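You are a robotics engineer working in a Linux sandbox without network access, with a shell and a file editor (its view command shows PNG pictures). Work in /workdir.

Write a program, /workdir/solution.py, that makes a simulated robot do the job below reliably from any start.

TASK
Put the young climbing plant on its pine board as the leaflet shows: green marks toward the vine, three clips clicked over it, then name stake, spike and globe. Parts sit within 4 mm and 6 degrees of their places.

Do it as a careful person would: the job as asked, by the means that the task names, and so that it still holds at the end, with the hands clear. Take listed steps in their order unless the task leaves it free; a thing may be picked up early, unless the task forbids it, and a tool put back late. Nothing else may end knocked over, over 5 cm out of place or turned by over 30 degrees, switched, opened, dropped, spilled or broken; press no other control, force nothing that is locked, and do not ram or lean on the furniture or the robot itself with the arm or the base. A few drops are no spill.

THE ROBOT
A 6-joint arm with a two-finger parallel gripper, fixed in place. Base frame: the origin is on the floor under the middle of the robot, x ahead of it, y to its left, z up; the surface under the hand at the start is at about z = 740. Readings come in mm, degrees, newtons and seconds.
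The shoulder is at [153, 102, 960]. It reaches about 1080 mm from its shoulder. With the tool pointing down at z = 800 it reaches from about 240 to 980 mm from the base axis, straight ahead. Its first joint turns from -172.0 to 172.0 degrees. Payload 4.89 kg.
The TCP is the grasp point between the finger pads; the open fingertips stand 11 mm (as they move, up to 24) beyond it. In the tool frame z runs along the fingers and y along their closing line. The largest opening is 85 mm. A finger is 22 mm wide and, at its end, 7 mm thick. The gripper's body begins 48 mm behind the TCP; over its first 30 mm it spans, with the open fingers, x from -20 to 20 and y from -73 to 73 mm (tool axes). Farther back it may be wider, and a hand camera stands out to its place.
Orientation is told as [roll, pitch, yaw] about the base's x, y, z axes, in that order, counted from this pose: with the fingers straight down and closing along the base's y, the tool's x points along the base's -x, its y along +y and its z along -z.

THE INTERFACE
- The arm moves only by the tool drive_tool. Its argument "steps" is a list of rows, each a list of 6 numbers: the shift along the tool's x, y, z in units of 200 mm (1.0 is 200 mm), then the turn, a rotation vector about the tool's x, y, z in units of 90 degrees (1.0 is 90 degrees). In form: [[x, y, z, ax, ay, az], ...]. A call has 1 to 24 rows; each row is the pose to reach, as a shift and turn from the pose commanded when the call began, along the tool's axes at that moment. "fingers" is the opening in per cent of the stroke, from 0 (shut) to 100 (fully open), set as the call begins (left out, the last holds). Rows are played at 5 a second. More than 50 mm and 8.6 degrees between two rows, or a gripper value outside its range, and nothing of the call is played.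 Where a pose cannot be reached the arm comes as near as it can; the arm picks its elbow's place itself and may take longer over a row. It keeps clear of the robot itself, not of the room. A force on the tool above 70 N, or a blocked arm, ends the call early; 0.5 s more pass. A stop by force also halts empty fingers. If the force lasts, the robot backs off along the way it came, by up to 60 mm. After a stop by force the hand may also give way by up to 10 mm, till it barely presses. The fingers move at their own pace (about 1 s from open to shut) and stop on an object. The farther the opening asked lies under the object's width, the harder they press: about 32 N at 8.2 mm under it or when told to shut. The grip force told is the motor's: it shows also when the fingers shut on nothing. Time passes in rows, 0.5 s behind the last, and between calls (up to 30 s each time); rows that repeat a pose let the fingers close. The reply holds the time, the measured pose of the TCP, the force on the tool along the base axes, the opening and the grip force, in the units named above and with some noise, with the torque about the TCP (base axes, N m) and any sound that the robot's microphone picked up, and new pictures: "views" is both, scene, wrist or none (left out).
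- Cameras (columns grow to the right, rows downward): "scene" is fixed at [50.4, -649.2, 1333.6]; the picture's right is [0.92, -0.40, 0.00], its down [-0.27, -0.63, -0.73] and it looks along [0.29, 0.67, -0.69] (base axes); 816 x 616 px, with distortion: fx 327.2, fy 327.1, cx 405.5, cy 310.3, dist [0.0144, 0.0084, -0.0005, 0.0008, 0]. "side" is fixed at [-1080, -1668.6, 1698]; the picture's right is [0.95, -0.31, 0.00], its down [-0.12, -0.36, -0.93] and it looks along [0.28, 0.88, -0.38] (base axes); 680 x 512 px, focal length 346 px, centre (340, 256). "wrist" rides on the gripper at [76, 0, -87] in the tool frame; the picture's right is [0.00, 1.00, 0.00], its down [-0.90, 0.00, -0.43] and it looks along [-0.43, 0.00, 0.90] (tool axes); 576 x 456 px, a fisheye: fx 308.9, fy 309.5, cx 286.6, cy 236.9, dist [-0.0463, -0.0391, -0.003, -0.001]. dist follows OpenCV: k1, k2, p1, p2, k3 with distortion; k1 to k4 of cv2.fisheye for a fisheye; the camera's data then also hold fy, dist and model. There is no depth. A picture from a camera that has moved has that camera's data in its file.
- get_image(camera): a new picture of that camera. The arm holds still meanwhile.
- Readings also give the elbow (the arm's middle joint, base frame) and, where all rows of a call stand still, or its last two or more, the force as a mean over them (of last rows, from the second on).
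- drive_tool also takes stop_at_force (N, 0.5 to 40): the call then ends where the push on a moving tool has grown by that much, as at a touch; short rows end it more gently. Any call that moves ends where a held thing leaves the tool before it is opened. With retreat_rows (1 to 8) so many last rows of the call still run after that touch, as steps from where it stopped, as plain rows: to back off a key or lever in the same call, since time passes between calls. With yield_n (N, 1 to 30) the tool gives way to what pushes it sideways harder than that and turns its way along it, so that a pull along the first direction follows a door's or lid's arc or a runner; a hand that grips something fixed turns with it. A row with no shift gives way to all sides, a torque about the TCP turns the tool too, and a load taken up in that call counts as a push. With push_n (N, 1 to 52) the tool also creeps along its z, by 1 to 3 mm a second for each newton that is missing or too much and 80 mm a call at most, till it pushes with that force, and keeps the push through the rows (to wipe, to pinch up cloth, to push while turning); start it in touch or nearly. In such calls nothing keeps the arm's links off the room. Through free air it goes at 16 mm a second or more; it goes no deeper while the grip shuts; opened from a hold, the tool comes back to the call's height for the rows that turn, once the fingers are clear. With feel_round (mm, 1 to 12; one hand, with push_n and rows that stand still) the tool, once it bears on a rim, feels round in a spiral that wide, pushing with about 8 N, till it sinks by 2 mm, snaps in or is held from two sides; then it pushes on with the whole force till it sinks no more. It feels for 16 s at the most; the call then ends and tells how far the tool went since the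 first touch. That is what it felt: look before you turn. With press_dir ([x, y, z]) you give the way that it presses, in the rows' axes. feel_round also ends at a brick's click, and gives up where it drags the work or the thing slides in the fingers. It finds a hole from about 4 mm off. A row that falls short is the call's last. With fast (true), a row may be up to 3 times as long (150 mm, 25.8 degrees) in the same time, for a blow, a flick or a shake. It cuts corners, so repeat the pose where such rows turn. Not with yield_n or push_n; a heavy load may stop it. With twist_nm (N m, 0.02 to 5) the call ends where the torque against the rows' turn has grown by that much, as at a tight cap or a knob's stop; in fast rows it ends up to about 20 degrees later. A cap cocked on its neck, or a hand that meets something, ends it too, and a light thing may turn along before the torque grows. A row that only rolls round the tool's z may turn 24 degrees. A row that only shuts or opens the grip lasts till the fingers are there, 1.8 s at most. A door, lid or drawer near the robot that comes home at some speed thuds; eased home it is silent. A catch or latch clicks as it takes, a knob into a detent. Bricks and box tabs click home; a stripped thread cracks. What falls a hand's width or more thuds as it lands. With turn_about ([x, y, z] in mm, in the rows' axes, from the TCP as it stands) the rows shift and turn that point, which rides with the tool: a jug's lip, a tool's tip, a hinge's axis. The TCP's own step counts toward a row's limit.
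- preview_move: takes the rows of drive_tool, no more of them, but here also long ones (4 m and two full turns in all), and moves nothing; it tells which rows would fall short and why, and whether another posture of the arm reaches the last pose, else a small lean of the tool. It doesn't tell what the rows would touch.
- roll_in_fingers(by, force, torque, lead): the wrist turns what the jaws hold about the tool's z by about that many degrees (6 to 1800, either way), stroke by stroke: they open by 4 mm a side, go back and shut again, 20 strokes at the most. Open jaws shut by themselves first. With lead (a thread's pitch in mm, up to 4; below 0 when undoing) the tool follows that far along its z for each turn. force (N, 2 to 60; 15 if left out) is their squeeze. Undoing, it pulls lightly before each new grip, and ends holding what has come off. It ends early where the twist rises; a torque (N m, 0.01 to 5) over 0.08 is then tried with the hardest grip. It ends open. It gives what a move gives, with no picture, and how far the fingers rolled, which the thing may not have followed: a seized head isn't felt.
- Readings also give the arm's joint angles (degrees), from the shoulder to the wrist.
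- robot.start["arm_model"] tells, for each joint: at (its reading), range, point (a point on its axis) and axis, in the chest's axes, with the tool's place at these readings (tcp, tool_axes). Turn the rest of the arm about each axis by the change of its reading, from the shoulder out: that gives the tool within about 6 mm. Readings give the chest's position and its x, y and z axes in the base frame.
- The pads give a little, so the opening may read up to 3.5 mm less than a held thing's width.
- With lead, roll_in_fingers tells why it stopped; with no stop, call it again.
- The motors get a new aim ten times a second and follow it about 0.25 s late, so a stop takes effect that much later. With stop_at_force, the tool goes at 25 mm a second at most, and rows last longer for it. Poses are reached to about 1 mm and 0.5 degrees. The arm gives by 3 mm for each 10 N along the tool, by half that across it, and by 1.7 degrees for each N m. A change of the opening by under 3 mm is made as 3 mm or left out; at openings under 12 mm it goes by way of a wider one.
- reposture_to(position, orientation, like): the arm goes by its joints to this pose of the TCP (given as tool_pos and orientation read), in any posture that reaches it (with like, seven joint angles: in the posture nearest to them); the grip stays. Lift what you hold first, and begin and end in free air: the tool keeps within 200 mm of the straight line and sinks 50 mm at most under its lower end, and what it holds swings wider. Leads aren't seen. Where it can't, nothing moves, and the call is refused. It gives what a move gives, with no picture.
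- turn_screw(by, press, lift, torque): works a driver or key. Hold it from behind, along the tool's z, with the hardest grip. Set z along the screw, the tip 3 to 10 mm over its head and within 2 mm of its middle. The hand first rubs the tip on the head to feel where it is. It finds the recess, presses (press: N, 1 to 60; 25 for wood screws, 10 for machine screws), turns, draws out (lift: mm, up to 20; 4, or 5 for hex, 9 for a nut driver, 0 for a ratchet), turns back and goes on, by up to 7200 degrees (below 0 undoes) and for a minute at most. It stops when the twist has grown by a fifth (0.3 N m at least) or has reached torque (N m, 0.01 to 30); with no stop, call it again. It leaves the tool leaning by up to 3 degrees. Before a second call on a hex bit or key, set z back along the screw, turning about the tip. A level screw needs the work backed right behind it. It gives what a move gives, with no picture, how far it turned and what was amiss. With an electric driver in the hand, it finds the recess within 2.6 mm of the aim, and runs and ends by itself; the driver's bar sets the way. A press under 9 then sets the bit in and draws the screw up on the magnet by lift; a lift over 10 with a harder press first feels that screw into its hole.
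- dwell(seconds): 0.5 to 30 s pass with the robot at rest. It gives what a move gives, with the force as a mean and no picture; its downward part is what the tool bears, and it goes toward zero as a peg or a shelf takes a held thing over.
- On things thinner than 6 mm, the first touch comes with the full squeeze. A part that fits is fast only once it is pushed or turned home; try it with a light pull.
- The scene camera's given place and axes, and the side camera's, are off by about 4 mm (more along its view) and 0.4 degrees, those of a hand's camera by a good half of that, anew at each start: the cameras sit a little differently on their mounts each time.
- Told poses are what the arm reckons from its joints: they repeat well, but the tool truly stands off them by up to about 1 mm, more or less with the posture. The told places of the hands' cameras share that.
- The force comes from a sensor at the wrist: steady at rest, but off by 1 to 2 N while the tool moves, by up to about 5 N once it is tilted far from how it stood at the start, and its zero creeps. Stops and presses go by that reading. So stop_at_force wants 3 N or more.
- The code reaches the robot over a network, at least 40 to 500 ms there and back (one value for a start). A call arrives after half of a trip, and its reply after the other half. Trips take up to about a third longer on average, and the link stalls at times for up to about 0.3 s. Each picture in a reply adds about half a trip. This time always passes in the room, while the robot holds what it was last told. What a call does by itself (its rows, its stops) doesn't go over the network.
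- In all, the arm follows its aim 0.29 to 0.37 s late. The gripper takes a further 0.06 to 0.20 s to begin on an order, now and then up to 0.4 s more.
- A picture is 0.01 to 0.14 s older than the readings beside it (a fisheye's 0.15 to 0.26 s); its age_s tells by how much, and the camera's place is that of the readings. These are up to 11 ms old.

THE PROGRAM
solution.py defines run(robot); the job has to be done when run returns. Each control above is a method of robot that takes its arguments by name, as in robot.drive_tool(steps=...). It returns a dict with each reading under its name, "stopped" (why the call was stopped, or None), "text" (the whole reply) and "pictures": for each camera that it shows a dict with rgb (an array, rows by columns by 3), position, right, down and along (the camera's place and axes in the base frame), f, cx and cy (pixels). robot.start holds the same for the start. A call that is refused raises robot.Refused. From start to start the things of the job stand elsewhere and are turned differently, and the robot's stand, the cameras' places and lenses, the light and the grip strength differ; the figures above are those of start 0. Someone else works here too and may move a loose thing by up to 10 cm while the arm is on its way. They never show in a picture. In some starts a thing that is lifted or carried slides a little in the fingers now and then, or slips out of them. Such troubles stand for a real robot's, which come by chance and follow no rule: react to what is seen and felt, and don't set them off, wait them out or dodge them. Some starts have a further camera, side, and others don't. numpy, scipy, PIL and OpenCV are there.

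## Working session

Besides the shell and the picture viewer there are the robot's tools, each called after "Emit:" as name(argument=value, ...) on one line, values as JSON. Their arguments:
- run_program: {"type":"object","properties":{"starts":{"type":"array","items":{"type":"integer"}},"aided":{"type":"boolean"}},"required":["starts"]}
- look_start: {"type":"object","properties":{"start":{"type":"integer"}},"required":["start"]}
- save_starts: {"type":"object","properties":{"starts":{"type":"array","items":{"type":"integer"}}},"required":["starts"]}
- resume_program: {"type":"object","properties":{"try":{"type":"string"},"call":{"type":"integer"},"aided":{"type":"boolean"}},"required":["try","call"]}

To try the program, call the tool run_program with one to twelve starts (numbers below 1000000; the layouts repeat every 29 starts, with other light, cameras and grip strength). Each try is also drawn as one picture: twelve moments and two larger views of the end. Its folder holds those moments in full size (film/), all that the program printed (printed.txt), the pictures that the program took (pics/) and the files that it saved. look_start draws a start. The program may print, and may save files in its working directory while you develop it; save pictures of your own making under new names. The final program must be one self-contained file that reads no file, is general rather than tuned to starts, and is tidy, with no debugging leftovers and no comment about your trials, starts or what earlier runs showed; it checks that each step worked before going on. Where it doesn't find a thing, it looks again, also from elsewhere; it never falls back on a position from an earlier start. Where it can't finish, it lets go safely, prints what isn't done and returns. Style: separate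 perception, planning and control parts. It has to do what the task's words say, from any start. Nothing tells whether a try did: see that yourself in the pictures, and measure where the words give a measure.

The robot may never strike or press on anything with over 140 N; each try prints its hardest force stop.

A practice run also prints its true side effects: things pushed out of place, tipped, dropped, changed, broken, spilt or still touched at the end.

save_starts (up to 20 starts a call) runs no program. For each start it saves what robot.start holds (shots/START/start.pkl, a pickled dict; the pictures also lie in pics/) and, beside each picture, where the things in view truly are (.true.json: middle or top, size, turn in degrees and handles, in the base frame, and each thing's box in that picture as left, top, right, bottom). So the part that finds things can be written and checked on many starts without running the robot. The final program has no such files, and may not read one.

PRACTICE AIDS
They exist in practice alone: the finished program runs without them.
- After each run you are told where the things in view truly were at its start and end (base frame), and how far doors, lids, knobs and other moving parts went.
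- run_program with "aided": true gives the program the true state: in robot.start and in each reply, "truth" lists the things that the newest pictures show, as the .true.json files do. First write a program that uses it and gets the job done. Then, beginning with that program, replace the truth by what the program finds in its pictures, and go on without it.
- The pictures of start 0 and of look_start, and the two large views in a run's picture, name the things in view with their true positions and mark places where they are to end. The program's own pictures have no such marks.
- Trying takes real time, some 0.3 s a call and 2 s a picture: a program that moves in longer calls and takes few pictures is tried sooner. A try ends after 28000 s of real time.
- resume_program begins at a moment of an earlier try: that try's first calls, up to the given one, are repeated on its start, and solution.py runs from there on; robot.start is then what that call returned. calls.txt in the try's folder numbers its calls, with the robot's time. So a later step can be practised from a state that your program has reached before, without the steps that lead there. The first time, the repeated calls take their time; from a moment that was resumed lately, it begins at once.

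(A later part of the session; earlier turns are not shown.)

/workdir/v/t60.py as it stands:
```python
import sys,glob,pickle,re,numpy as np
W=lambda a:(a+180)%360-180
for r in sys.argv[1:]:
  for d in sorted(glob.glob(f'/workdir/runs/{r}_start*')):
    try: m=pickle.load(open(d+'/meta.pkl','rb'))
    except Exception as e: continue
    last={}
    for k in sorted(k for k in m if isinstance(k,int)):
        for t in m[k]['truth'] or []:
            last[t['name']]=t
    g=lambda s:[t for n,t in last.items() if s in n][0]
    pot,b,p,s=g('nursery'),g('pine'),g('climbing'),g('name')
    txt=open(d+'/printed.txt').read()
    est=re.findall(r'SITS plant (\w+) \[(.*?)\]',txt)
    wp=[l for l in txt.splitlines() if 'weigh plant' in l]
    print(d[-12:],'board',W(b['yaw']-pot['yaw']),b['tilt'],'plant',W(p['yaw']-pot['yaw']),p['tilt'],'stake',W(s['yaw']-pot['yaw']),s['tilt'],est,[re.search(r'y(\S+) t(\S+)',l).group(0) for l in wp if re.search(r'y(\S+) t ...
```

Emit:
run_program(starts=[147,148,149,150,151,152,153,154,155,156,157,159], aided=true)

```text
start 147: the program ran to its end; ended at 778 s after 384 calls; force stops 0; side effects: none; picture: runs/086_start147/film.png
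truly, at the start (base frame, mm): filled nursery pot middle [774.0, -78.0, 811.0], turned -164.0 degrees; notched pine board middle [433.0, 13.0, 767.0], turned 45.0 degrees; young climbing plant middle [510.0, 146.0, 918.0], turned -45.0 degrees; white name stake middle [838.0, -373.0, 797.0], turned -45.0 degrees; clay watering spike middle [585.0, -175.0, 788.0], turned 84.0 degrees; blue watering globe middle [896.0, -190.0, 797.0], turned 61.0 degrees; green vine clip middle [790.0, -277.0, 756.0], turned 67.0 degrees; green vine clip middle [814.0, -414.0, 756.0], turned 107.0 degrees; green vine clip middle [734.0, -355.0, 756.0], turned 28.0 degrees; staking kit board middle [658.0, -59.0, 761.0], turned -45.0 degrees
truly, at the end (base frame, mm): filled nursery pot middle [774.0, -78.0, 811.0], turned -2.0 degrees; notched pine board middle [775.0, -49.0, 979.0], turned -2.0 degrees; young climbing plant middle [774.0, -86.0, 980.0], turned -1.0 degrees; white name stake middle [726.0, -110.0, 868.0], turned -2.0 degrees; clay watering spike middle [821.0, -107.0, 843.0], turned -134.0 degrees; blue watering globe middle [821.0, -107.0, 892.0], turned 99.0 degrees; green vine clip middle [775.0, -62.0, 924.0], turned -2.0 degrees; green vine clip middle [775.0, -62.0, 1064.0], turned -2.0 degrees; green vine clip middle [775.0, -62.0, 994.0], turned -2.0 degrees
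truly, parts that move: mailer right front ear turns from 90 (shut) to 0 (open) degrees: -0 at the start, -0 to -0 on the way, -0 at the end; mailer left front ear turns from 90 (shut) to 0 (open) degrees: -0 at the start, -0 to -0 on the way, -0 at the end; mailer front wall turns from 90 (shut) to 0 (open) degrees: 0 at the start, 0 to 0 on the way, 0 at the end
sert<seat F [ 2.1  0.8 -1.6] w 47.6 g 23.6 p [815.6, -117.8, 944.8] 
[380 768s]  move line<insert<seat F [2.3 1.3 0.1] w 47.6 g 23.4 p [816.0, -117.8, 920.4] stopped in row 9: the force on the tool changed by as much as was aske
[381 770s]  move grip<release<insert F [ 2.2  1.2 -0.7] w 56.6 g 0.1 p [815.9, -117.8, 920.4] 
[383 772s] track pot ok 0.97/56 e[-0.5  0.6  0.3] y1.5 t0/0 sits<seat
[383 772s] track spike ok 0.99/40 e[-0.3  0.5 -1.7] y0.0 t0/0 sits<seat
[383 772s] track globe ok 0.94/115 e[ 1.1  2.3 -1.3] y0.0 t2/0 sits<seat
[383 772s] SITS globe True [0.9 2.4]
[384 778s] END cpu 120

start 148: the program ran to its end; ended at 757 s after 372 calls; force stops 0; side effects: none; picture: runs/086_start148/film.png
truly, at the start (base frame, mm): filled nursery pot middle [750.0, -71.0, 811.0], turned -47.0 degrees; notched pine board middle [494.0, -23.0, 767.0], turned 43.0 degrees; young climbing plant middle [575.0, 107.0, 918.0], turned -47.0 degrees; white name stake middle [889.0, -421.0, 797.0], turned -47.0 degrees; clay watering spike middle [724.0, -247.0, 788.0], turned -77.0 degrees; blue watering globe middle [1012.0, -259.0, 797.0], turned -60.0 degrees; green vine clip middle [834.0, -290.0, 756.0], turned 177.0 degrees; green vine clip middle [826.0, -434.0, 756.0], turned 152.0 degrees; green vine clip middle [857.0, -125.0, 756.0], turned 171.0 degrees
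truly, at the end (base frame, mm): filled nursery pot middle [752.0, -71.0, 811.0], turned -1.0 degrees; notched pine board middle [752.0, -42.0, 979.0], turned -2.0 degrees; young climbing plant middle [752.0, -79.0, 980.0], turned -1.0 degrees; white name stake middle [704.0, -103.0, 868.0], turned -1.0 degrees; clay watering spike middle [798.0, -101.0, 843.0], turned 23.0 degrees; blue watering globe middle [798.0, -102.0, 892.0], turned -6.0 degrees; green vine clip middle [752.0, -54.0, 994.0], turned -2.0 degrees; green vine clip middle [752.0, -54.0, 1064.0], turned -2.0 degrees; green vine clip middle [752.0, -54.0, 924.0], turned -2.0 degrees
t<seat F [ 0.4 -0.4 -4. ] w 47.7 g 13.0 p [793.7, -111.8, 944.9] 
[368 747s]  move line<insert<seat F [ 0.4 -0.2 -2.7] w 47.7 g 13.0 p [793.6, -112.2, 921.4] stopped in row 9: the force on the tool changed by as much as was aske
[369 749s]  move grip<release<insert F [ 0.2 -0.5 -3.2] w 56.7 g 0.1 p [793.6, -112.2, 921.4] 
[371 751s] track pot ok 0.93/58 e[-0.6  1.2  0.4] y0.7 t0/0 sits<seat
[371 751s] track spike ok 0.95/42 e[ 0.6  1.5 -1.1] y0.0 t1/0 sits<seat
[371 751s] track globe ok 0.68/112 e[ 0.4  2.6 -0.3] y0.0 t0/0 sits<seat
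[371 751s] SITS globe True [0.8 0.2]
[372 757s] END cpu 111

start 149: the program ran to its end; ended at 998 s after 481 calls; force stops 0; side effects: none; picture: runs/086_start149/film.png
truly, at the start (base frame, mm): filled nursery pot middle [750.0, 17.0, 811.0], turned 151.0 degrees; notched pine board middle [469.0, 30.0, 767.0], turned 47.0 degrees; young climbing plant middle [540.0, 166.0, 918.0], turned -43.0 degrees; white name stake middle [893.0, -336.0, 797.0], turned -43.0 degrees; clay watering spike middle [558.0, -117.0, 788.0], turned 123.0 degrees; blue watering globe middle [977.0, -239.0, 797.0], turned 144.0 degrees; green vine clip middle [954.0, -84.0, 756.0], turned -118.0 degrees; green vine clip middle [802.0, -313.0, 756.0], turned 47.0 degrees; green vine clip middle [847.0, -379.0, 756.0], turned 159.0 degrees; staking kit board middle [698.0, -32.0, 761.0], turned -43.0 degrees
truly, at the end (base frame, mm): filled nursery pot middle [749.0, 17.0, 811.0], turned 16.0 degrees; notched pine board middle [740.0, 46.0, 979.0], turned 16.0 degrees; young climbing plant middle [751.0, 10.0, 980.0], turned 18.0 degrees; white name stake middle [713.0, -28.0, 868.0], turned 16.0 degrees; clay watering spike middle [802.0, 4.0, 843.0], turned -80.0 degrees; blue watering globe middle [802.0, 5.0, 892.0], turned -115.0 degrees; green vine clip middle [744.0, 33.0, 924.0], turned 16.0 degrees; green vine clip middle [744.0, 33.0, 994.0], turned 16.0 degrees; green vine clip middle [744.0, 33.0, 1064.0], turned 16.0 degrees
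]  move line<insert<seat F [5.8 6.5 2.9] w 47.7 g 11.0 p [800.3, -7.1, 921.8] stopped in row 9: the force on the tool changed by as much as was aske
[478 990s]  move grip<release<insert F [5.7 6.6 2.4] w 56.7 g 0.0 p [800.3, -7.1, 921.8] 
[480 992s] track pot ok 0.96/53 e[0.  1.6 0.7] y0.4 t0/0 sits<seat
[480 992s] track spike ok 1.0/38 e[ 0.   0.7 -0.9] y0.0 t0/0 sits<seat
[480 992s] track globe ok 0.83/112 e[ 0.2  2.7 -0.9] y0.0 t3/0 sits<seat
[480 992s] SITS globe True [0.3 3.2]
[481 998s]  move rise<stand_clear F [0.2 0.2 0.4] w 56.7 g 0.2 p [618.3, -48.4, 1260.1] 
[481 998s] END cpu 169

start 150: the program ran to its end; ended at 679 s after 341 calls; force stops 0; side effects: none; picture: runs/086_start150/film.png
truly, at the start (base frame, mm): filled nursery pot middle [697.0, -25.0, 811.0], turned -45.0 degrees; notched pine board middle [438.0, 14.0, 767.0], turned 45.0 degrees; young climbing plant middle [515.0, 147.0, 918.0], turned -45.0 degrees; white name stake middle [847.0, -369.0, 797.0], turned -45.0 degrees; clay watering spike middle [799.0, -98.0, 788.0], turned 156.0 degrees; blue watering globe middle [977.0, -310.0, 797.0], turned 99.0 degrees; green vine clip middle [698.0, -287.0, 756.0], turned -72.0 degrees; green vine clip middle [532.0, 8.0, 756.0], turned -76.0 degrees; green vine clip middle [724.0, -360.0, 752.0], turned 45.0 degrees; staking kit board middle [665.0, -57.0, 761.0], turned -45.0 degrees
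truly, at the end (base frame, mm): filled nursery pot middle [696.0, -23.0, 811.0], turned 8.0 degrees; notched pine board middle [691.0, 6.0, 979.0], turned 9.0 degrees; young climbing plant middle [697.0, -31.0, 980.0], turned 9.0 degrees; white name stake middle [655.0, -63.0, 868.0], turned 9.0 degrees; clay watering spike middle [747.0, -43.0, 843.0], turned 155.0 degrees; blue watering globe middle [747.0, -42.0, 892.0], turned -168.0 degrees; green vine clip middle [693.0, -7.0, 924.0], turned 9.0 degrees; green vine clip middle [693.0, -7.0, 994.0], turned 9.0 degrees; green vine clip middle [693.0, -7.0, 1064.0], turned 9.0 degrees
ne<insert<seat F [-1.   1.  -0.8] w 47.6 g 9.5 p [743.5, -56.0, 944.9] 
[337 669s]  move line<insert<seat F [-0.1  1.5  0.2] w 47.6 g 9.8 p [743.9, -55.8, 919.9] stopped in row 8: the force on the tool changed by as much as was aske
[338 671s]  move grip<release<insert F [-0.4  1.6 -0.2] w 56.8 g 0.0 p [743.9, -55.7, 919.9] 
[340 673s] track pot ok 0.98/51 e[0.1 0.3 0.5] y1.0 t0/0 sits<seat
[340 673s] track spike ok 0.97/35 e[ 0.3 -0.5 -1.1] y0.0 t0/0 sits<seat
[340 673s] track globe ok 0.94/115 e[ 0.7  1.4 -1. ] y0.0 t3/0 sits<seat
[340 673s] SITS globe True [0.4 3.2]
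[341 679s] END cpu 114

start 151: the program ran to its end; ended at 708 s after 352 calls; force stops 0; side effects: none; picture: runs/086_start151/film.png
truly, at the start (base frame, mm): filled nursery pot middle [764.0, 0.0, 811.0], turned -60.0 degrees; notched pine board middle [489.0, 28.0, 767.0], turned 45.0 degrees; young climbing plant middle [566.0, 160.0, 918.0], turned -45.0 degrees; white name stake middle [896.0, -358.0, 797.0], turned -45.0 degrees; clay watering spike middle [831.0, -245.0, 788.0], turned -160.0 degrees; blue watering globe middle [991.0, -139.0, 797.0], turned -108.0 degrees; green vine clip middle [531.0, 92.0, 756.0], turned 109.0 degrees; green vine clip middle [786.0, -165.0, 756.0], turned 110.0 degrees; green vine clip middle [889.0, -62.0, 756.0], turned -165.0 degrees; staking kit board middle [715.0, -44.0, 761.0], turned -45.0 degrees
truly, at the end (base frame, mm): filled nursery pot middle [765.0, 1.0, 811.0], turned 5.0 degrees; notched pine board middle [762.0, 31.0, 979.0], turned 5.0 degrees; young climbing plant middle [765.0, -7.0, 980.0], turned 5.0 degrees; white name stake middle [721.0, -36.0, 868.0], turned 5.0 degrees; clay watering spike middle [814.0, -24.0, 843.0], turned -56.0 degrees; blue watering globe middle [814.0, -24.0, 892.0], turned -63.0 degrees; green vine clip middle [763.0, 18.0, 1064.0], turned 5.0 degrees; green vine clip middle [763.0, 18.0, 994.0], turned 5.0 degrees; green vine clip middle [763.0, 18.0, 924.0], turned 5.0 degrees
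truly, parts that move: mailer right front ear turns from 90 (shut) to 0 (open) degrees: -0 at the start, -0 to -0 on the way, -0 at the end; mailer right inner wall turns from 90 (shut) to 0 (open) degrees: 0 at the start, 0 to 0 on the way, 0 at the end; mailer right outer wall turns from 90 (shut) to 0 (open) degrees: -0 at the start, -0 to -0 on the way, -0 at the end; mailer front wall turns from 90 (shut) to 0 (open) degrees: 0 at the start, 0 to 0 on the way, 0 at the end; mailer left front ear turns from 90 (shut) to 0 (open) degrees: -0 at the start, -0 to -0 on the way, -0 at the end; mailer left inner wall turns from 90 (shut) to 0 (open) degrees: 0 at the start, 0 to 0 on the way, 0 at the end
ine<insert<seat F [3.5 4.2 3.7] w 47.6 g 16.1 p [811.2, -34.0, 920.0] stopped in row 9: the force on the tool changed by as much as was aske
[349 700s]  move grip<release<insert F [3.4 3.8 3. ] w 56.4 g 0.1 p [811.2, -34.0, 920.0] 
[351 702s] track pot ok 0.93/60 e[-0.6  0.5 -0.4] y1.2 t0/0 sits<seat
[351 702s] track spike ok 0.98/42 e[ 0.4  1.9 -2.2] y0.0 t0/0 sits<seat
[351 702s] track globe ok 0.76/114 e[ 1.1  2.9 -1.5] y0.0 t1/0 sits<seat
[351 702s] SITS globe True [0.9 1.3]
[352 708s]  move rise<stand_clear F [ 0.  -0.6  0.2] w 56.4 g 0.1 p [615.9, -67.4, 1259.8] 
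[352 708s] END cpu 117

start 152: the program ran to its end; ended at 805 s after 374 calls; force stops 0; side effects: none; picture: runs/086_start152/film.png
truly, at the start (base frame, mm): filled nursery pot middle [740.0, -162.0, 811.0], turned -19.0 degrees; notched pine board middle [578.0, 91.0, 767.0], turned 0.0 degrees; young climbing plant middle [727.0, 130.0, 918.0], turned -90.0 degrees; white name stake middle [593.0, -469.0, 797.0], turned -90.0 degrees; clay watering spike middle [579.0, -165.0, 788.0], turned 159.0 degrees; blue watering globe middle [689.0, -514.0, 797.0], turned 46.0 degrees; green vine clip middle [599.0, -529.0, 756.0], turned 22.0 degrees; green vine clip middle [621.0, -386.0, 756.0], turned -77.0 degrees; green vine clip middle [579.0, -336.0, 756.0], turned -170.0 degrees
truly, at the end (base frame, mm): filled nursery pot middle [739.0, -162.0, 811.0], turned -19.0 degrees; notched pine board middle [749.0, -134.0, 979.0], turned -19.0 degrees; young climbing plant middle [736.0, -170.0, 980.0], turned -18.0 degrees; white name stake middle [684.0, -177.0, 868.0], turned -19.0 degrees; clay watering spike middle [776.0, -203.0, 843.0], turned -95.0 degrees; blue watering globe middle [776.0, -202.0, 892.0], turned 142.0 degrees; green vine clip middle [745.0, -146.0, 1064.0], turned -19.0 degrees; green vine clip middle [745.0, -146.0, 994.0], turned -19.0 degrees; green vine clip middle [745.0, -146.0, 924.0], turned -19.0 degrees
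truly, parts that move: mailer front wall turns from 90 (shut) to 0 (open) degrees: 0 at the start, 0 to 0 on the way, 0 at the end
<insert<seat F [-0.1  1.1 -1.4] w 47.6 g 16.5 p [767.7, -212.2, 943.9] 
[370 795s]  move line<insert<seat F [0.4 1.1 0.7] w 47.6 g 16.8 p [768.1, -212.1, 920.0] stopped in row 9: the force on the tool changed by as much as was aske
[371 797s]  move grip<release<insert F [ 0.   1.3 -0.4] w 56.4 g 0.0 p [768.1, -212.0, 920.0] 
[373 800s] track pot ok 0.92/53 e[0.8 1.2 0.4] y1.2 t0/0 sits<seat
[373 800s] track spike ok 0.89/38 e[-0.1  0.7 -1.3] y0.0 t0/0 sits<seat
[373 800s] track globe ok 0.91/116 e[ 1.5  1.2 -0.9] y0.0 t2/0 sits<seat
[373 800s] SITS globe True [0.6 2.3]
[374 805s] END cpu 116

start 153: the program ran to its end; ended at 752 s after 379 calls; force stops 0; side effects: none; picture: runs/086_start153/film.png
truly, at the start (base frame, mm): filled nursery pot middle [743.0, -45.0, 811.0], turned 160.0 degrees; notched pine board middle [453.0, -15.0, 767.0], turned 47.0 degrees; young climbing plant middle [526.0, 120.0, 918.0], turned -43.0 degrees; white name stake middle [873.0, -387.0, 797.0], turned -43.0 degrees; clay watering spike middle [794.0, -213.0, 788.0], turned -76.0 degrees; blue watering globe middle [1008.0, -301.0, 797.0], turned -63.0 degrees; green vine clip middle [474.0, -91.0, 756.0], turned 98.0 degrees; green vine clip middle [800.0, -298.0, 756.0], turned 79.0 degrees; green vine clip middle [871.0, -120.0, 756.0], turned 96.0 degrees
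truly, at the end (base frame, mm): filled nursery pot middle [742.0, -44.0, 811.0], turned 14.0 degrees; notched pine board middle [735.0, -15.0, 979.0], turned 14.0 degrees; young climbing plant middle [744.0, -51.0, 980.0], turned 15.0 degrees; white name stake middle [705.0, -87.0, 868.0], turned 14.0 degrees; clay watering spike middle [795.0, -58.0, 843.0], turned 12.0 degrees; blue watering globe middle [794.0, -58.0, 892.0], turned 37.0 degrees; green vine clip middle [738.0, -27.0, 1064.0], turned 14.0 degrees; green vine clip middle [738.0, -27.0, 994.0], turned 14.0 degrees; green vine clip middle [738.0, -27.0, 924.0], turned 14.0 degrees
truly, parts that move: mailer right front ear turns from 90 (shut) to 0 (open) degrees: -0 at the start, -0 to -0 on the way, -0 at the end; mailer front wall turns from 90 (shut) to 0 (open) degrees: 0 at the start, 0 to 0 on the way, 0 at the end; mailer left front ear turns from 90 (shut) to 0 (open) degrees: -0 at the start, -0 to -0 on the way, -0 at the end
sert<seat F [ 2.1 -2.6 -2.4] w 47.7 g 20.2 p [793.1, -70.0, 920.0] stopped in row 9: the force on the tool changed by as much as was aske
[375 743s]  move grip<release<insert F [ 2.2 -2.9 -3.4] w 56.5 g 0.0 p [793.1, -70.0, 920.0] 
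[377 745s] track pot ok 0.96/52 e[-0.1  1.2 -0. ] y1.3 t0/0 sits<seat
[377 745s] track spike ok 0.97/39 e[ 0.  -0.  -1.2] y0.0 t0/0 sits<seat
[377 745s] track globe ok 0.88/113 e[ 0.7  3.1 -0.6] y0.0 t3/0 sits<seat
[377 745s] SITS globe True [0.8 3.4]
[378 751s]  move rise<stand_clear F [ 0.   0.2 -0.1] w 56.5 g 0.0 p [613.1, -97.1, 1260.0] 
[379 752s] END cpu 124

start 154: the program ran to its end; ended at 862 s after 383 calls; force stops 0; side effects: none; picture: runs/086_start154/film.png
truly, at the start (base frame, mm): filled nursery pot middle [754.0, 244.0, 811.0], turned 166.0 degrees; notched pine board middle [581.0, 494.0, 767.0], turned 0.0 degrees; young climbing plant middle [729.0, 535.0, 918.0], turned -90.0 degrees; white name stake middle [603.0, -66.0, 797.0], turned -90.0 degrees; clay watering spike middle [537.0, 235.0, 788.0], turned 13.0 degrees; blue watering globe middle [730.0, -80.0, 797.0], turned 98.0 degrees; green vine clip middle [624.0, 425.0, 756.0], turned -48.0 degrees; green vine clip middle [534.0, 363.0, 756.0], turned 156.0 degrees; green vine clip middle [579.0, -136.0, 756.0], turned -165.0 degrees
truly, at the end (base frame, mm): filled nursery pot middle [754.0, 246.0, 811.0], turned 20.0 degrees; notched pine board middle [743.0, 274.0, 979.0], turned 20.0 degrees; young climbing plant middle [757.0, 238.0, 980.0], turned 20.0 degrees; white name stake middle [721.0, 199.0, 868.0], turned 20.0 degrees; clay watering spike middle [808.0, 236.0, 843.0], turned 125.0 degrees; blue watering globe middle [808.0, 237.0, 892.0], turned -158.0 degrees; green vine clip middle [747.0, 262.0, 924.0], turned 20.0 degrees; green vine clip middle [747.0, 262.0, 994.0], turned 20.0 degrees; green vine clip middle [747.0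, 262.0, 1064.0], turned 20.0 degrees
sert<seat F [-0.9  4.6  1.4] w 47.5 g 15.2 p [807.1, 224.3, 919.4] stopped in row 8: the force on the tool changed by as much as was aske
[380 854s]  move grip<release<insert F [-1.1  4.6  0.2] w 56.4 g 0.1 p [807.1, 224.3, 919.4] 
[382 856s] track pot ok 0.91/57 e[-0.5  0.9 -0.7] y0.1 t0/0 sits<seat
[382 856s] track spike ok 0.97/39 e[-0.1  0.1 -1.7] y0.0 t0/0 sits<seat
[382 856s] track globe ok 0.71/119 e[ 0.7 -0.2 -1.3] y0.0 t1/0 sits<seat
[382 856s] SITS globe True [0.5 0.9]
[383 862s]  move rise<stand_clear F [ 0.2  0.5 -0.3] w 56.4 g 0.0 p [607.1, 126.9, 1260.2] 
[383 862s] END cpu 137

start 155: the program ran to its end; ended at 816 s after 380 calls; force stops 0; side effects: none; picture: runs/086_start155/film.png
truly, at the start (base frame, mm): filled nursery pot middle [704.0, -36.0, 811.0], turned -43.0 degrees; notched pine board middle [445.0, -4.0, 767.0], turned 47.0 degrees; young climbing plant middle [517.0, 131.0, 918.0], turned -43.0 degrees; white name stake middle [864.0, -375.0, 797.0], turned -43.0 degrees; clay watering spike middle [938.0, -128.0, 788.0], turned 87.0 degrees; blue watering globe middle [984.0, -197.0, 797.0], turned -164.0 degrees; green vine clip middle [812.0, -226.0, 756.0], turned 56.0 degrees; green vine clip middle [786.0, -163.0, 756.0], turned -81.0 degrees; green vine clip middle [779.0, -399.0, 754.0], turned 106.0 degrees
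truly, at the end (base frame, mm): filled nursery pot middle [705.0, -34.0, 811.0], turned 7.0 degrees; notched pine board middle [702.0, -4.0, 979.0], turned 7.0 degrees; young climbing plant middle [706.0, -42.0, 980.0], turned 8.0 degrees; white name stake middle [662.0, -72.0, 868.0], turned 7.0 degrees; clay watering spike middle [755.0, -55.0, 843.0], turned 147.0 degrees; blue watering globe middle [755.0, -54.0, 892.0], turned -102.0 degrees; green vine clip middle [703.0, -17.0, 994.0], turned 7.0 degrees; green vine clip middle [703.0, -17.0, 924.0], turned 7.0 degrees; green vine clip middle [703.0, -17.0, 1064.0], turned 7.0 degrees
truly, parts that move: mailer right front ear turns from 90 (shut) to 0 (open) degrees: -0 at the start, -0 to -0 on the way, -0 at the end; mailer front wall turns from 90 (shut) to 0 (open) degrees: 0 at the start, 0 to 0 on the way, 0 at the end; mailer left front ear turns from 90 (shut) to 0 (open) degrees: -0 at the start, -0 to -0 on the way, -0 at the end
sert<seat F [-0.1 -0.4 -1.6] w 47.7 g 11.5 p [752.6, -66.0, 944.9] 
[376 806s]  move line<insert<seat F [ 0.4 -0.6 -0.6] w 47.7 g 11.2 p [752.6, -65.9, 920.7] stopped in row 8: the force on the tool changed by as much as was aske
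[377 808s]  move grip<release<insert F [ 0.3 -0.4 -1.3] w 56.7 g 0.0 p [752.6, -65.9, 920.7] 
[379 810s] track pot ok 0.96/52 e[-0.4  1.3  0.6] y0.7 t0/0 sits<seat
[379 810s] track spike ok 0.97/37 e[ 0.3 -0.  -0.7] y0.0 t0/0 sits<seat
[379 810s] track globe ok 0.87/117 e[ 1.   2.  -0.4] y0.0 t3/0 sits<seat
[379 810s] SITS globe True [0.7 3.3]
[380 816s] END cpu 126

start 156: the program ran to its end; ended at 948 s after 499 calls; force stops 0; side effects: none; picture: runs/086_start156/film.png
truly, at the start (base frame, mm): filled nursery pot middle [798.0, -22.0, 811.0], turned 10.0 degrees; notched pine board middle [503.0, 8.0, 767.0], turned 46.0 degrees; young climbing plant middle [578.0, 142.0, 918.0], turned -44.0 degrees; white name stake middle [917.0, -370.0, 797.0], turned -44.0 degrees; clay watering spike middle [915.0, -223.0, 788.0], turned 64.0 degrees; blue watering globe middle [954.0, -334.0, 797.0], turned 133.0 degrees; green vine clip middle [842.0, -376.0, 756.0], turned 63.0 degrees; green vine clip middle [699.0, -231.0, 756.0], turned -71.0 degrees; green vine clip middle [886.0, -298.0, 756.0], turned -25.0 degrees
truly, at the end (base frame, mm): filled nursery pot middle [790.0, -17.0, 811.0], turned -2.0 degrees; notched pine board middle [791.0, 13.0, 979.0], turned -2.0 degrees; young climbing plant middle [791.0, -24.0, 980.0], turned -1.0 degrees; white name stake middle [743.0, -48.0, 868.0], turned -2.0 degrees; clay watering spike middle [836.0, -47.0, 843.0], turned 163.0 degrees; blue watering globe middle [836.0, -47.0, 892.0], turned -129.0 degrees; green vine clip middle [791.0, 0.0, 994.0], turned -2.0 degrees; green vine clip middle [791.0, 0.0, 924.0], turned -2.0 degrees; green vine clip middle [791.0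, 0.0, 1064.0], turned -2.0 degrees
<insert<seat F [-1.7  1.1 -1.1] w 47.6 g 12.8 p [831.8, -56.9, 950.9] 
[495 938s]  move line<insert<seat F [-0.7  1.3  0.3] w 47.6 g 12.5 p [832.6, -56.0, 926.7] stopped in row 8: the force on the tool changed by as much as was aske
[496 940s]  move grip<release<insert F [-1.2  0.9 -0.2] w 56.8 g 0.0 p [832.6, -56.0, 926.7] 
[498 942s] track pot ok 0.76/71 e[0.9 1.4 0. ] y0.8 t0/0 sits<seat
[498 942s] track spike ok 0.91/44 e[ 1.   0.4 -0.7] y0.0 t2/0 sits<seat
[498 942s] track globe ok 0.86/115 e[ 1.3  1.3 -0.5] y0.0 t1/0 sits<seat
[498 942s] SITS globe True [0.5 1.3]
[499 948s] END cpu 132

start 157: the program ran to its end; ended at 798 s after 360 calls; force stops 0; side effects: none; picture: runs/086_start157/film.png
truly, at the start (base frame, mm): filled nursery pot middle [599.0, -198.0, 811.0], turned -55.0 degrees; notched pine board middle [420.0, 50.0, 767.0], turned 0.0 degrees; young climbing plant middle [568.0, 90.0, 918.0], turned -90.0 degrees; white name stake middle [438.0, -510.0, 797.0], turned -90.0 degrees; clay watering spike middle [436.0, -454.0, 788.0], turned -10.0 degrees; blue watering globe middle [550.0, -545.0, 797.0], turned -175.0 degrees; green vine clip middle [674.0, -406.0, 756.0], turned -89.0 degrees; green vine clip middle [525.0, -381.0, 756.0], turned 20.0 degrees; green vine clip middle [447.0, -590.0, 753.0], turned 104.0 degrees
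truly, at the end (base frame, mm): filled nursery pot middle [631.0, -184.0, 811.0], turned -20.0 degrees; notched pine board middle [642.0, -156.0, 979.0], turned -20.0 degrees; young climbing plant middle [629.0, -192.0, 980.0], turned -19.0 degrees; white name stake middle [576.0, -200.0, 868.0], turned -19.0 degrees; clay watering spike middle [667.0, -226.0, 843.0], turned 125.0 degrees; blue watering globe middle [667.0, -226.0, 892.0], turned -65.0 degrees; green vine clip middle [637.0, -169.0, 994.0], turned -20.0 degrees; green vine clip middle [637.0, -168.0, 924.0], turned -20.0 degrees; green vine clip middle [637.0, -169.0, 1064.0], turned -20.0 degrees
t<seat F [ 1.6 -0.5 -0.9] w 47.5 g 12.1 p [657.7, -235.7, 944.8] 
[356 788s]  move line<insert<seat F [ 1.7 -0.6  0.7] w 47.5 g 12.0 p [658.3, -235.9, 919.9] stopped in row 9: the force on the tool changed by as much as was aske
[357 790s]  move grip<release<insert F [ 1.2 -0.5  0.3] w 56.7 g 0.1 p [658.3, -235.9, 919.9] 
[359 792s] track pot ok 0.97/53 e[ 0.   0.2 -0.5] y1.3 t0/0 sits<seat
[359 792s] track spike ok 0.91/36 e[-0.5 -0.  -1.8] y0.0 t1/0 sits<seat
[359 792s] track globe ok 0.98/113 e[ 1.8  2.2 -1.8] y0.0 t3/0 sits<seat
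[359 792s] SITS globe True [0.8 3.4]
[360 798s] END cpu 122

start 159: the program ran to its end; ended at 906 s after 409 calls; force stops 0; side effects: none; picture: runs/086_start159/film.png
truly, at the start (base frame, mm): filled nursery pot middle [575.0, -260.0, 811.0], turned -90.0 degrees; notched pine board middle [420.0, -50.0, 767.0], turned 0.0 degrees; young climbing plant middle [568.0, -10.0, 918.0], turned -90.0 degrees; white name stake middle [438.0, -610.0, 797.0], turned -90.0 degrees; clay watering spike middle [450.0, -717.0, 754.0], turned -176.0 degrees; blue watering globe middle [569.0, -598.0, 797.0], turned 139.0 degrees; green vine clip middle [478.0, -409.0, 756.0], turned -13.0 degrees; green vine clip middle [513.0, -499.0, 756.0], turned 96.0 degrees; green vine clip middle [396.0, -441.0, 756.0], turned 164.0 degrees; staking kit board middle [530.0, -260.0, 761.0], turned -90.0 degrees
truly, at the end (base frame, mm): filled nursery pot middle [607.0, -275.0, 811.0], turned -23.0 degrees; notched pine board middle [619.0, -247.0, 979.0], turned -23.0 degrees; young climbing plant middle [604.0, -282.0, 980.0], turned -22.0 degrees; white name stake middle [552.0, -287.0, 868.0], turned -23.0 degrees; clay watering spike middle [640.0, -318.0, 843.0], turned 32.0 degrees; blue watering globe middle [641.0, -318.0, 892.0], turned -114.0 degrees; green vine clip middle [614.0, -259.0, 924.0], turned -23.0 degrees; green vine clip middle [614.0, -259.0, 994.0], turned -23.0 degrees; green vine clip middle [614.0, -259.0, 1064.0], turned -23.0 degrees
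t<seat F [-2.8 -0.5  2.6] w 47.6 g 11.8 p [632.9, -326.9, 921.5] stopped in row 9: the force on the tool changed by as much as was aske
[406 899s]  move grip<release<insert F [-3.1 -0.3  2.4] w 56.8 g 0.0 p [632.9, -326.8, 921.5] 
[408 901s] track pot ok 0.92/51 e[ 1.9  1.3 -0.1] y0.7 t0/0 sits<seat
[408 901s] track spike ok 0.97/38 e[ 1.5  0.  -0.8] y0.0 t0/0 sits<seat
[408 901s] track globe ok 0.75/115 e[ 2.8  2.9 -0.3] y0.0 t4/0 sits<seat
[408 901s] SITS globe True [1.  3.8]
[409 906s]  move rise<stand_clear F [ 0.1 -0.1 -0.8] w 56.8 g 0.1 p [527.1, -325.2, 1259.8] 
[409 906s] END cpu 173
```

```bash
cd /workdir; cat > dev/sum.sh <<'E'
#!/bin/bash
# sum.sh RUN: troubles and oddities of each start
for d in /workdir/runs/$1_start*; do echo "== ${d##*_}: $(grep -c 'PICK ' $d/printed.txt) picks; $(grep -E 'PICK ' $d/printed.txt | sed -E 's/.*PICK ([a-zA-Z]+( [123])?) ?(s?r?[0-9]*).*/\1:\3/' | tr '\n' ' ')"; grep -v '^\[' $d/printed.txt | grep -v '^ *$' | head -12; grep -E 'SITS.*False|out of reach|FALLEN' $d/printed.txt | cut -c1-200 | head -6; done
E
chmod +x dev/sum.sh; dev/sum.sh 086; python3 v/t60.py 086 | cut -c1-150
```

```text
== start147: 11 picks; clip 2:s1 board:0 plant:0 clip 1:0 clip 2:s1 clip 2:0 clip 3:s12 clip 3:0 stake 1: spike:0 globe:0 
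== start148: 11 picks; clip 1:s8 clip 2:s0 board:0 plant:0 clip 1:0 clip 2:0 clip 3:s0 clip 3:0 stake 1: spike:0 globe:0 
== start149: 13 picks; clip 3:s0 board:0 plant:0 clip 1:0 clip 2:s1 clip 2:0 clip 2:sr374 clip 2:0 clip 3:s0 clip 3:0 stake 1: spike:0 globe:0 
clip 2: the clip 2 is not in its place
clip 3: it slipped out of the fingers
[226 480s] FALLEN clip 2 ok 0.89/132 0.89 e[ 1.   0.4 -0.8] y-6.6 t61/103 up[0.24, 0.42, 0.87] refind<search
== start150: 9 picks; board:0 plant:0 clip 1:0 clip 2:3 clip 3:s15 clip 3:0 stake 1: spike:0 globe:0 
== start151: 10 picks; clip 1:s4 clip 3:s26 board:0 plant:0 clip 1:0 clip 2:3 clip 3:0 stake 1: spike:0 globe:0 
== start152: 13 picks; clip 2:s0 FAILED: clip 2:s4 clip 3:s0 board:0 plant:0 clip 1:0 clip 2:0 clip 3:s33 clip 3:0 stake:0 spike:0 globe:0 
== start153: 11 picks; clip 1:s14 clip 2:s3 board:0 plant:0 clip 1:0 clip 2:0 clip 3:s1 clip 3:0 stake 1: spike:0 globe:0 
== start154: 11 picks; clip 1:s24 clip 2:s29 board 1: plant:0 clip 1:0 clip 2:0 clip 3:s0 clip 3:0 stake:0 spike:0 globe:0 
== start155: 11 picks; clip 1:s18 clip 2:s30 board:0 plant:0 clip 1:0 clip 2:0 clip 3:s1 clip 3:0 stake 1: spike:0 globe:0 
== start156: 13 picks; clip 1:s0 board:0 plant:0 plant:0 clip 1:0 clip 2:s1 clip 2:0 clip 3:s26 clip 3:0 clip 3:0 stake 1: spike:0 globe:0 
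plant: it slipped out of the fingers
clip 3: the clip 3 does not go in
[295 608s]  move line<insert<seat F [-0.5  2.3 -0.3] w 12.1 g 26.9 p [810.9, -58.1, 1082.5]  out of reach, approached as far as the arm can: row 7 (row 7: joint 3 at its end (1 is at the shoulder); sh
[317 636s]  move line<insert<seat F [-0.9  1.8  1. ] w 12.1 g 26.7 p [810.1, -53.0, 1084.2]  out of reach, approached as far as the arm can: row 7 (row 7: joint 3 at its end (1 is at the shoulder); sh
== start157: 10 picks; clip 1:s17 board:0 plant:0 clip 1:0 clip 2:0 clip 3:s15 clip 3:0 stake:4 spike:0 globe:0 
== start159: 11 picks; clip 1:s1 clip 2:s1 board:0 plant:0 clip 1:0 clip 2:0 clip 3:3 stake 1: spike:s6 spike:0 globe:0 
[225 517s] FALLEN clip 3 NO 0.37/70  refind<search
[233 541s] FALLEN clip 3 NO 0.64/39  refind<search
[241 564s] FALLEN clip 3 ok 0.68/77 0.61 e[ 0.1 -2.5 -2.8] y1.8 t84/90 up[-0.08, 0.06, 1.0] refind<search
[330 750s] FALLEN spike NO 0.61/129  refind<locate
086_start147 board 0.0 90 plant 1.0 0 stake 0.0 4 [('True', '0.8 0.7')] ['y-0.9 t1/0', 'y-0.3 t0/0', 'y-0.9 t0/0']
086_start148 board -1.0 90 plant 0.0 0 stake 0.0 4 [('True', '0.6 0.7')] ['y-0.0 t1/0', 'y0.4 t0/1', 'y-0.1 t0/1']
086_start149 board 0.0 90 plant 2.0 0 stake 0.0 4 [('True', '0.7 1.6')] ['y0.2 t0/0', 'y-0.1 t2/2', 'y0.0 t0/0']
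086_start150 board 1.0 90 plant 1.0 0 stake 1.0 4 [('True', '1.8 0.7')] ['y-0.5 t0/0', 'y-0.8 t0/0', 'y-1.0 t0/0']
086_start151 board 0.0 90 plant 0.0 0 stake 0.0 4 [('True', '1.6 0.6')] ['y-0.8 t0/0', 'y-0.3 t0/0', 'y-0.3 t1/1']
086_start152 board 0.0 90 plant 1.0 0 stake 0.0 3 [('True', '0.7 0.9')] ['y-0.0 t0/0', 'y-0.1 t0/0', 'y-0.5 t0/0']
086_start153 board 0.0 90 plant 1.0 0 stake 0.0 4 [('True', '0.6 0.3')] ['y-0.5 t0/0', 'y-0.3 t2/3', 'y-0.1 t0/0']
086_start154 board 0.0 90 plant 0.0 0 stake 0.0 4 [('True', '0.5 0.3')] ['y-0.4 t0/0', 'y-0.6 t1/1', 'y-0.4 t0/0']
086_start155 board 0.0 90 plant 1.0 0 stake 0.0 4 [('True', '0.4 0.6')] ['y-0.7 t0/0', 'y-0.9 t0/0', 'y-0.9 t0/0']
086_start156 board 0.0 90 plant 1.0 0 stake 0.0 4 [('True', '1.1 0.5')] ['y1.0 t20/20', 'y0.1 t0/0', 'y-0.4 t0/1']
086_start157 board 0.0 90 plant 1.0 0 stake 1.0 4 [('True', '1.  0.6')] ['y-0.7 t0/0', 'y-0.0 t0/0', 'y-0.1 t1/0']
086_start159 board 0.0 90 plant 1.0 0 stake 0.0 4 [('True', '0.9 0.4')] ['y0.4 t1/0', 'y0.2 t0/1', 'y0.2 t0/1']
```

```bash
cd /workdir && cat dev/lg.sh; grep -n "=====" runs/086_start149/printed.txt | head -12; awk '/===== clip 2/,/FALLEN/' runs/086_start149/printed.txt | cut -c1-190 | tail -52
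```

```text
#!/bin/bash
# lg.sh RUN [from to]: the log without the routine lines
python3 - "$@" <<'P'
import sys,glob,re
for d in sorted(glob.glob(f'/workdir/runs/{sys.argv[1]}'+('' if 'start' in sys.argv[1] else '*'))):
    print('##',d.split('/')[-1]); lo,hi=(int(sys.argv[2]),int(sys.argv[3])) if len(sys.argv)>3 else (None,None)
    for l in open(d+'/printed.txt'):
        l=l.rstrip(); m=re.match(r'\[(\d+) ',l)
        if lo is not None:
            if m: k=int(m.group(1))
            if lo<=k<=hi: print(l[:150])
            continue
        e=re.search(r'e\[([^\]]*)\] y(-?[\d.]+)',l); big=e and (max(abs(float(x)) for x in e.group(1).split())>(3.2 if 'plant' not in l else 5) or abs(float(e.group(2)))>3)
        odd=' move ' in l and (('heard' in l and 'snap' not in l) or ('stopped' in l and 'insert' not in l))
        if not m or big or odd or re.search(r' NO |FAILED|SITS.*False|END|PICK .* s\d',l): print(l[:150])
P
1:[0 0s] ===== look cpu 11
15:[15 53s] ===== pot cpu 42
23:[29 93s] ===== clearing cpu 48
35:[49 127s] ===== board cpu 52
55:[76 181s] ===== plant cpu 57
74:[103 234s] ===== clip 1 cpu 67
117:[149 326s] ===== clip 2 cpu 75
232:[304 678s] ===== clip 3 cpu 141
285:[379 828s] ===== stake cpu 155
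309:[414 884s] ===== spike cpu 160
329:[450 944s] ===== globe cpu 166
[162 354s] track clip 3 ok 0.98/75 e[-1.4  0.  -0.3] y1.5 t90/90 follow<pick
[164 359s] weigh clip 2 0.96/197 e[ 0.4 -0.  -1.9] y-0.4 t90/91 d [-0.6  0.1 -0.1  0.   0.6  0.1] put_down<set_aside
[168 365s]  move line<put_down<set_aside F [ 0.1 -0.2  1. ] w 33.3 g 26.6 p [741.2, -150.5, 777.1] 
[169 367s]  move grip<release<put_down F [-0.1 -0.4  1. ] w 47.7 g 0.0 p [741.2, -150.6, 777.0] 
[172 376s]  move travel<look_at<look_closely F [-0.1 -0.2  0.7] w 85.2 g 0.2 p [743.4, -156.7, 840.8] 
[173 376s] track clip 2 ok 0.94/154 e[-0.4  0.5 -0.5] y0.0 t90/90 look_closely<locate
[173 376s] PICK clip 2 0 tilt 0 room 20
[174 378s]  move grip<travel<pick F [0.  0.  0.7] w 26.1 g 0.1 p [743.4, -156.7, 840.8] 
[175 382s]  move travel<pick<pick F [ 3.   3.6 -0.8] w 26.1 g 0.1 p [665.2, -174.7, 819.4] 
[176 382s] track clip 2 ok 0.98/141 e[-0.1  0.2 -0.8] y0.4 t90/90 pick<pick
[180 389s]  move line<pick<pick F [ 2.3  4.1 -0.2] w 26.1 g 0.1 p [708.0, -161.9, 774.9] 
[181 390s]  move grip<pick<pick F [ 2.2  4.2 -0.3] w 12.0 g 28.0 p [708.0, -161.9, 774.9] 
[183 393s] weigh clip 2 0/0 e[-0.3 -0.4 -1. ] y-0.8 t90/90 d [ 0.   0.  -0.4  0.   0.   0. ] pick<pick
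[184 397s]  move travel<seat<fit_clip F [4.  2.6 1.9] w 12.0 g 27.5 p [769.7, -46.7, 1016.0] 
[185 397s] weigh clip 2 0/0 e[ 0.5 -0.4 -0.8] y-0.2 t88/89 d [ 0.   0.  -1.   0.   0.9  0. ] insert<seat
[185 397s] track pot ok 0.88/192 e[0.1 1.  0.6] y0.5 t0/0 sight_seat<insert
[185 397s] track board ok 0.78/60 e[-0.3  1.4 -0.7] y0.5 t90/90 sight_seat<insert
[189 401s] weigh clip 2 0/0 e[ 0.3 -0.2 -1.1] y-0.6 t89/91 d [ 0.   0.  -1.   0.   0.9  0. ] insert<seat
[189 401s] track pot ok 0.88/207 e[-0.2  1.5  0.5] y0.4 t0/0 sight_seat<insert
[189 401s] track board ok 0.69/56 e[-0.1 -0.  -0.3] y0.4 t89/90 sight_seat<insert
[191 405s]  move line<insert<seat F [3.5 2.3 2.8] w 12.0 g 27.3 p [771.9, -13.6, 1012.9] 
[192 406s]  move line<insert<seat F [3.7 2.8 2.5] w 12.0 g 28.4 p [769.8, -5.8, 1013.4] 
[193 408s]  move line<insert<seat F [3.6 2.6 2.6] w 12.0 g 27.1 p [766.3, -6.8, 1013.7] 
[194 409s]  move line<insert<seat F [3.6 3.4 2.7] w 12.0 g 27.5 p [760.9, -8.4, 1013.4] 
[195 411s]  move line<insert<seat F [4.3 3.3 2.2] w 12.0 g 27.9 p [755.6, -8.7, 1013.4] 
[196 412s]  move line<insert<seat F [4.2 2.8 2.3] w 12.0 g 27.0 p [755.6, -5.1, 1013.1] 
[197 414s]  move line<insert<seat F [4.2 2.9 1.1] w 12.0 g 28.0 p [753.7, 1.8, 1013.8] 
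[198 415s]  move line<insert<seat F [4.  2.9 1.2] w 12.0 g 27.7 p [753.2, 4.9, 1013.3] 
[199 415s] weigh clip 2 0/0 e[ 0.4  0.1 -1. ] y-0.3 t89/91 d [ 0.   0.  -1.   0.   0.9  0. ] is_home<insert
[199 415s] track pot ok 0.89/215 e[-0.2  1.5  0.3] y0.3 t0/0 sight_seat<is_home
[199 415s] track board ok 0.81/56 e[ 0.1  0.8 -0.3] y0.2 t89/89 sight_seat<is_home
[200 417s]  move grip<release<insert F [4.1 2.9 2. ] w 26.1 g 0.0 p [753.2, 4.8, 1013.2] 
[202 419s] track pot ok 0.76/204 e[-0.1  1.6  0.5] y0.3 t0/0 sits<seat
[202 419s] track board ok 0.75/89 e[ 0.5  0.9 -0.7] y0.3 t90/90 sits<seat
[202 419s] track clip 2 ok 0.59/53 e[ 1.9 11.  68.7] y-3.5 t84/90 sits<seat
[202 419s] SITS clip 2 True [9.8 6.9]
[203 428s]  move travel<click<fit_clip F [2.8 9.  0.4] w 63.9 g 0.1 p [800.0, 207.3, 1231.9] 
[205 433s] track pot ok 0.64/288 e[0.2 1.  1.7] y0.4 t0/0 sight_seat<click
[205 433s] track board ok 0.88/129 e[ 2.3 -1.   1.1] y-0.2 t89/90 sight_seat<click
[205 433s] track clip 2 NO 0.01/137 e[ 3.7  9.1 70.4] y-4.0 t84/90 click<fit_clip
[206 433s] track pot ok 0.67/150 e[0.5 0.5 1.6] y0.4 t0/0 sits<click
[206 433s] track board ok 0.89/134 e[ 2.4 -1.1  1. ] y-0.1 t89/90 sits<click
[206 433s] track clip 2 NO 0.04/135 e[ 3.9  9.  70.4] y-3.9 t84/90 sits<click
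clip 2: the clip 2 is not in its place
[207 446s]  move travel<look_at<look_closely F [-7.   5.5  2.5] w 84.9 g 0.0 p [568.9, -315.4, 1165.6] 
[208 451s]  move travel<look_at<look_closely F [-1.7  0.   0.2] w 84.9 g 0.1 p [851.3, -212.8, 940.9] 
[209 454s]  move travel<look_at<look_closely F [2.1 1.1 2.5] w 84.9 g 0.1 p [799.3, -38.4, 937.8] 
[210 454s] track pot ok 0.69/175 e[0.  0.8 0.7] y0.3 t0/0 look_closely<locate
[212 458s] track pot ok 0.76/194 e[0.1 0.8 0.7] y0.3 t0/0 look_closely<locate
[221 475s]  move travel<look_at<look_round F [2.7 2.  2.2] w 84.9 g 0.0 p [775.7, -26.0, 1071.2] 
[226 480s] find clip 2 NO 0/0  refind<search
[226 480s] FALLEN clip 2 ok 0.89/132 0.89 e[ 1.   0.4 -0.8] y-6.6 t61/103 up[0.24, 0.42, 0.87] refind<search
```

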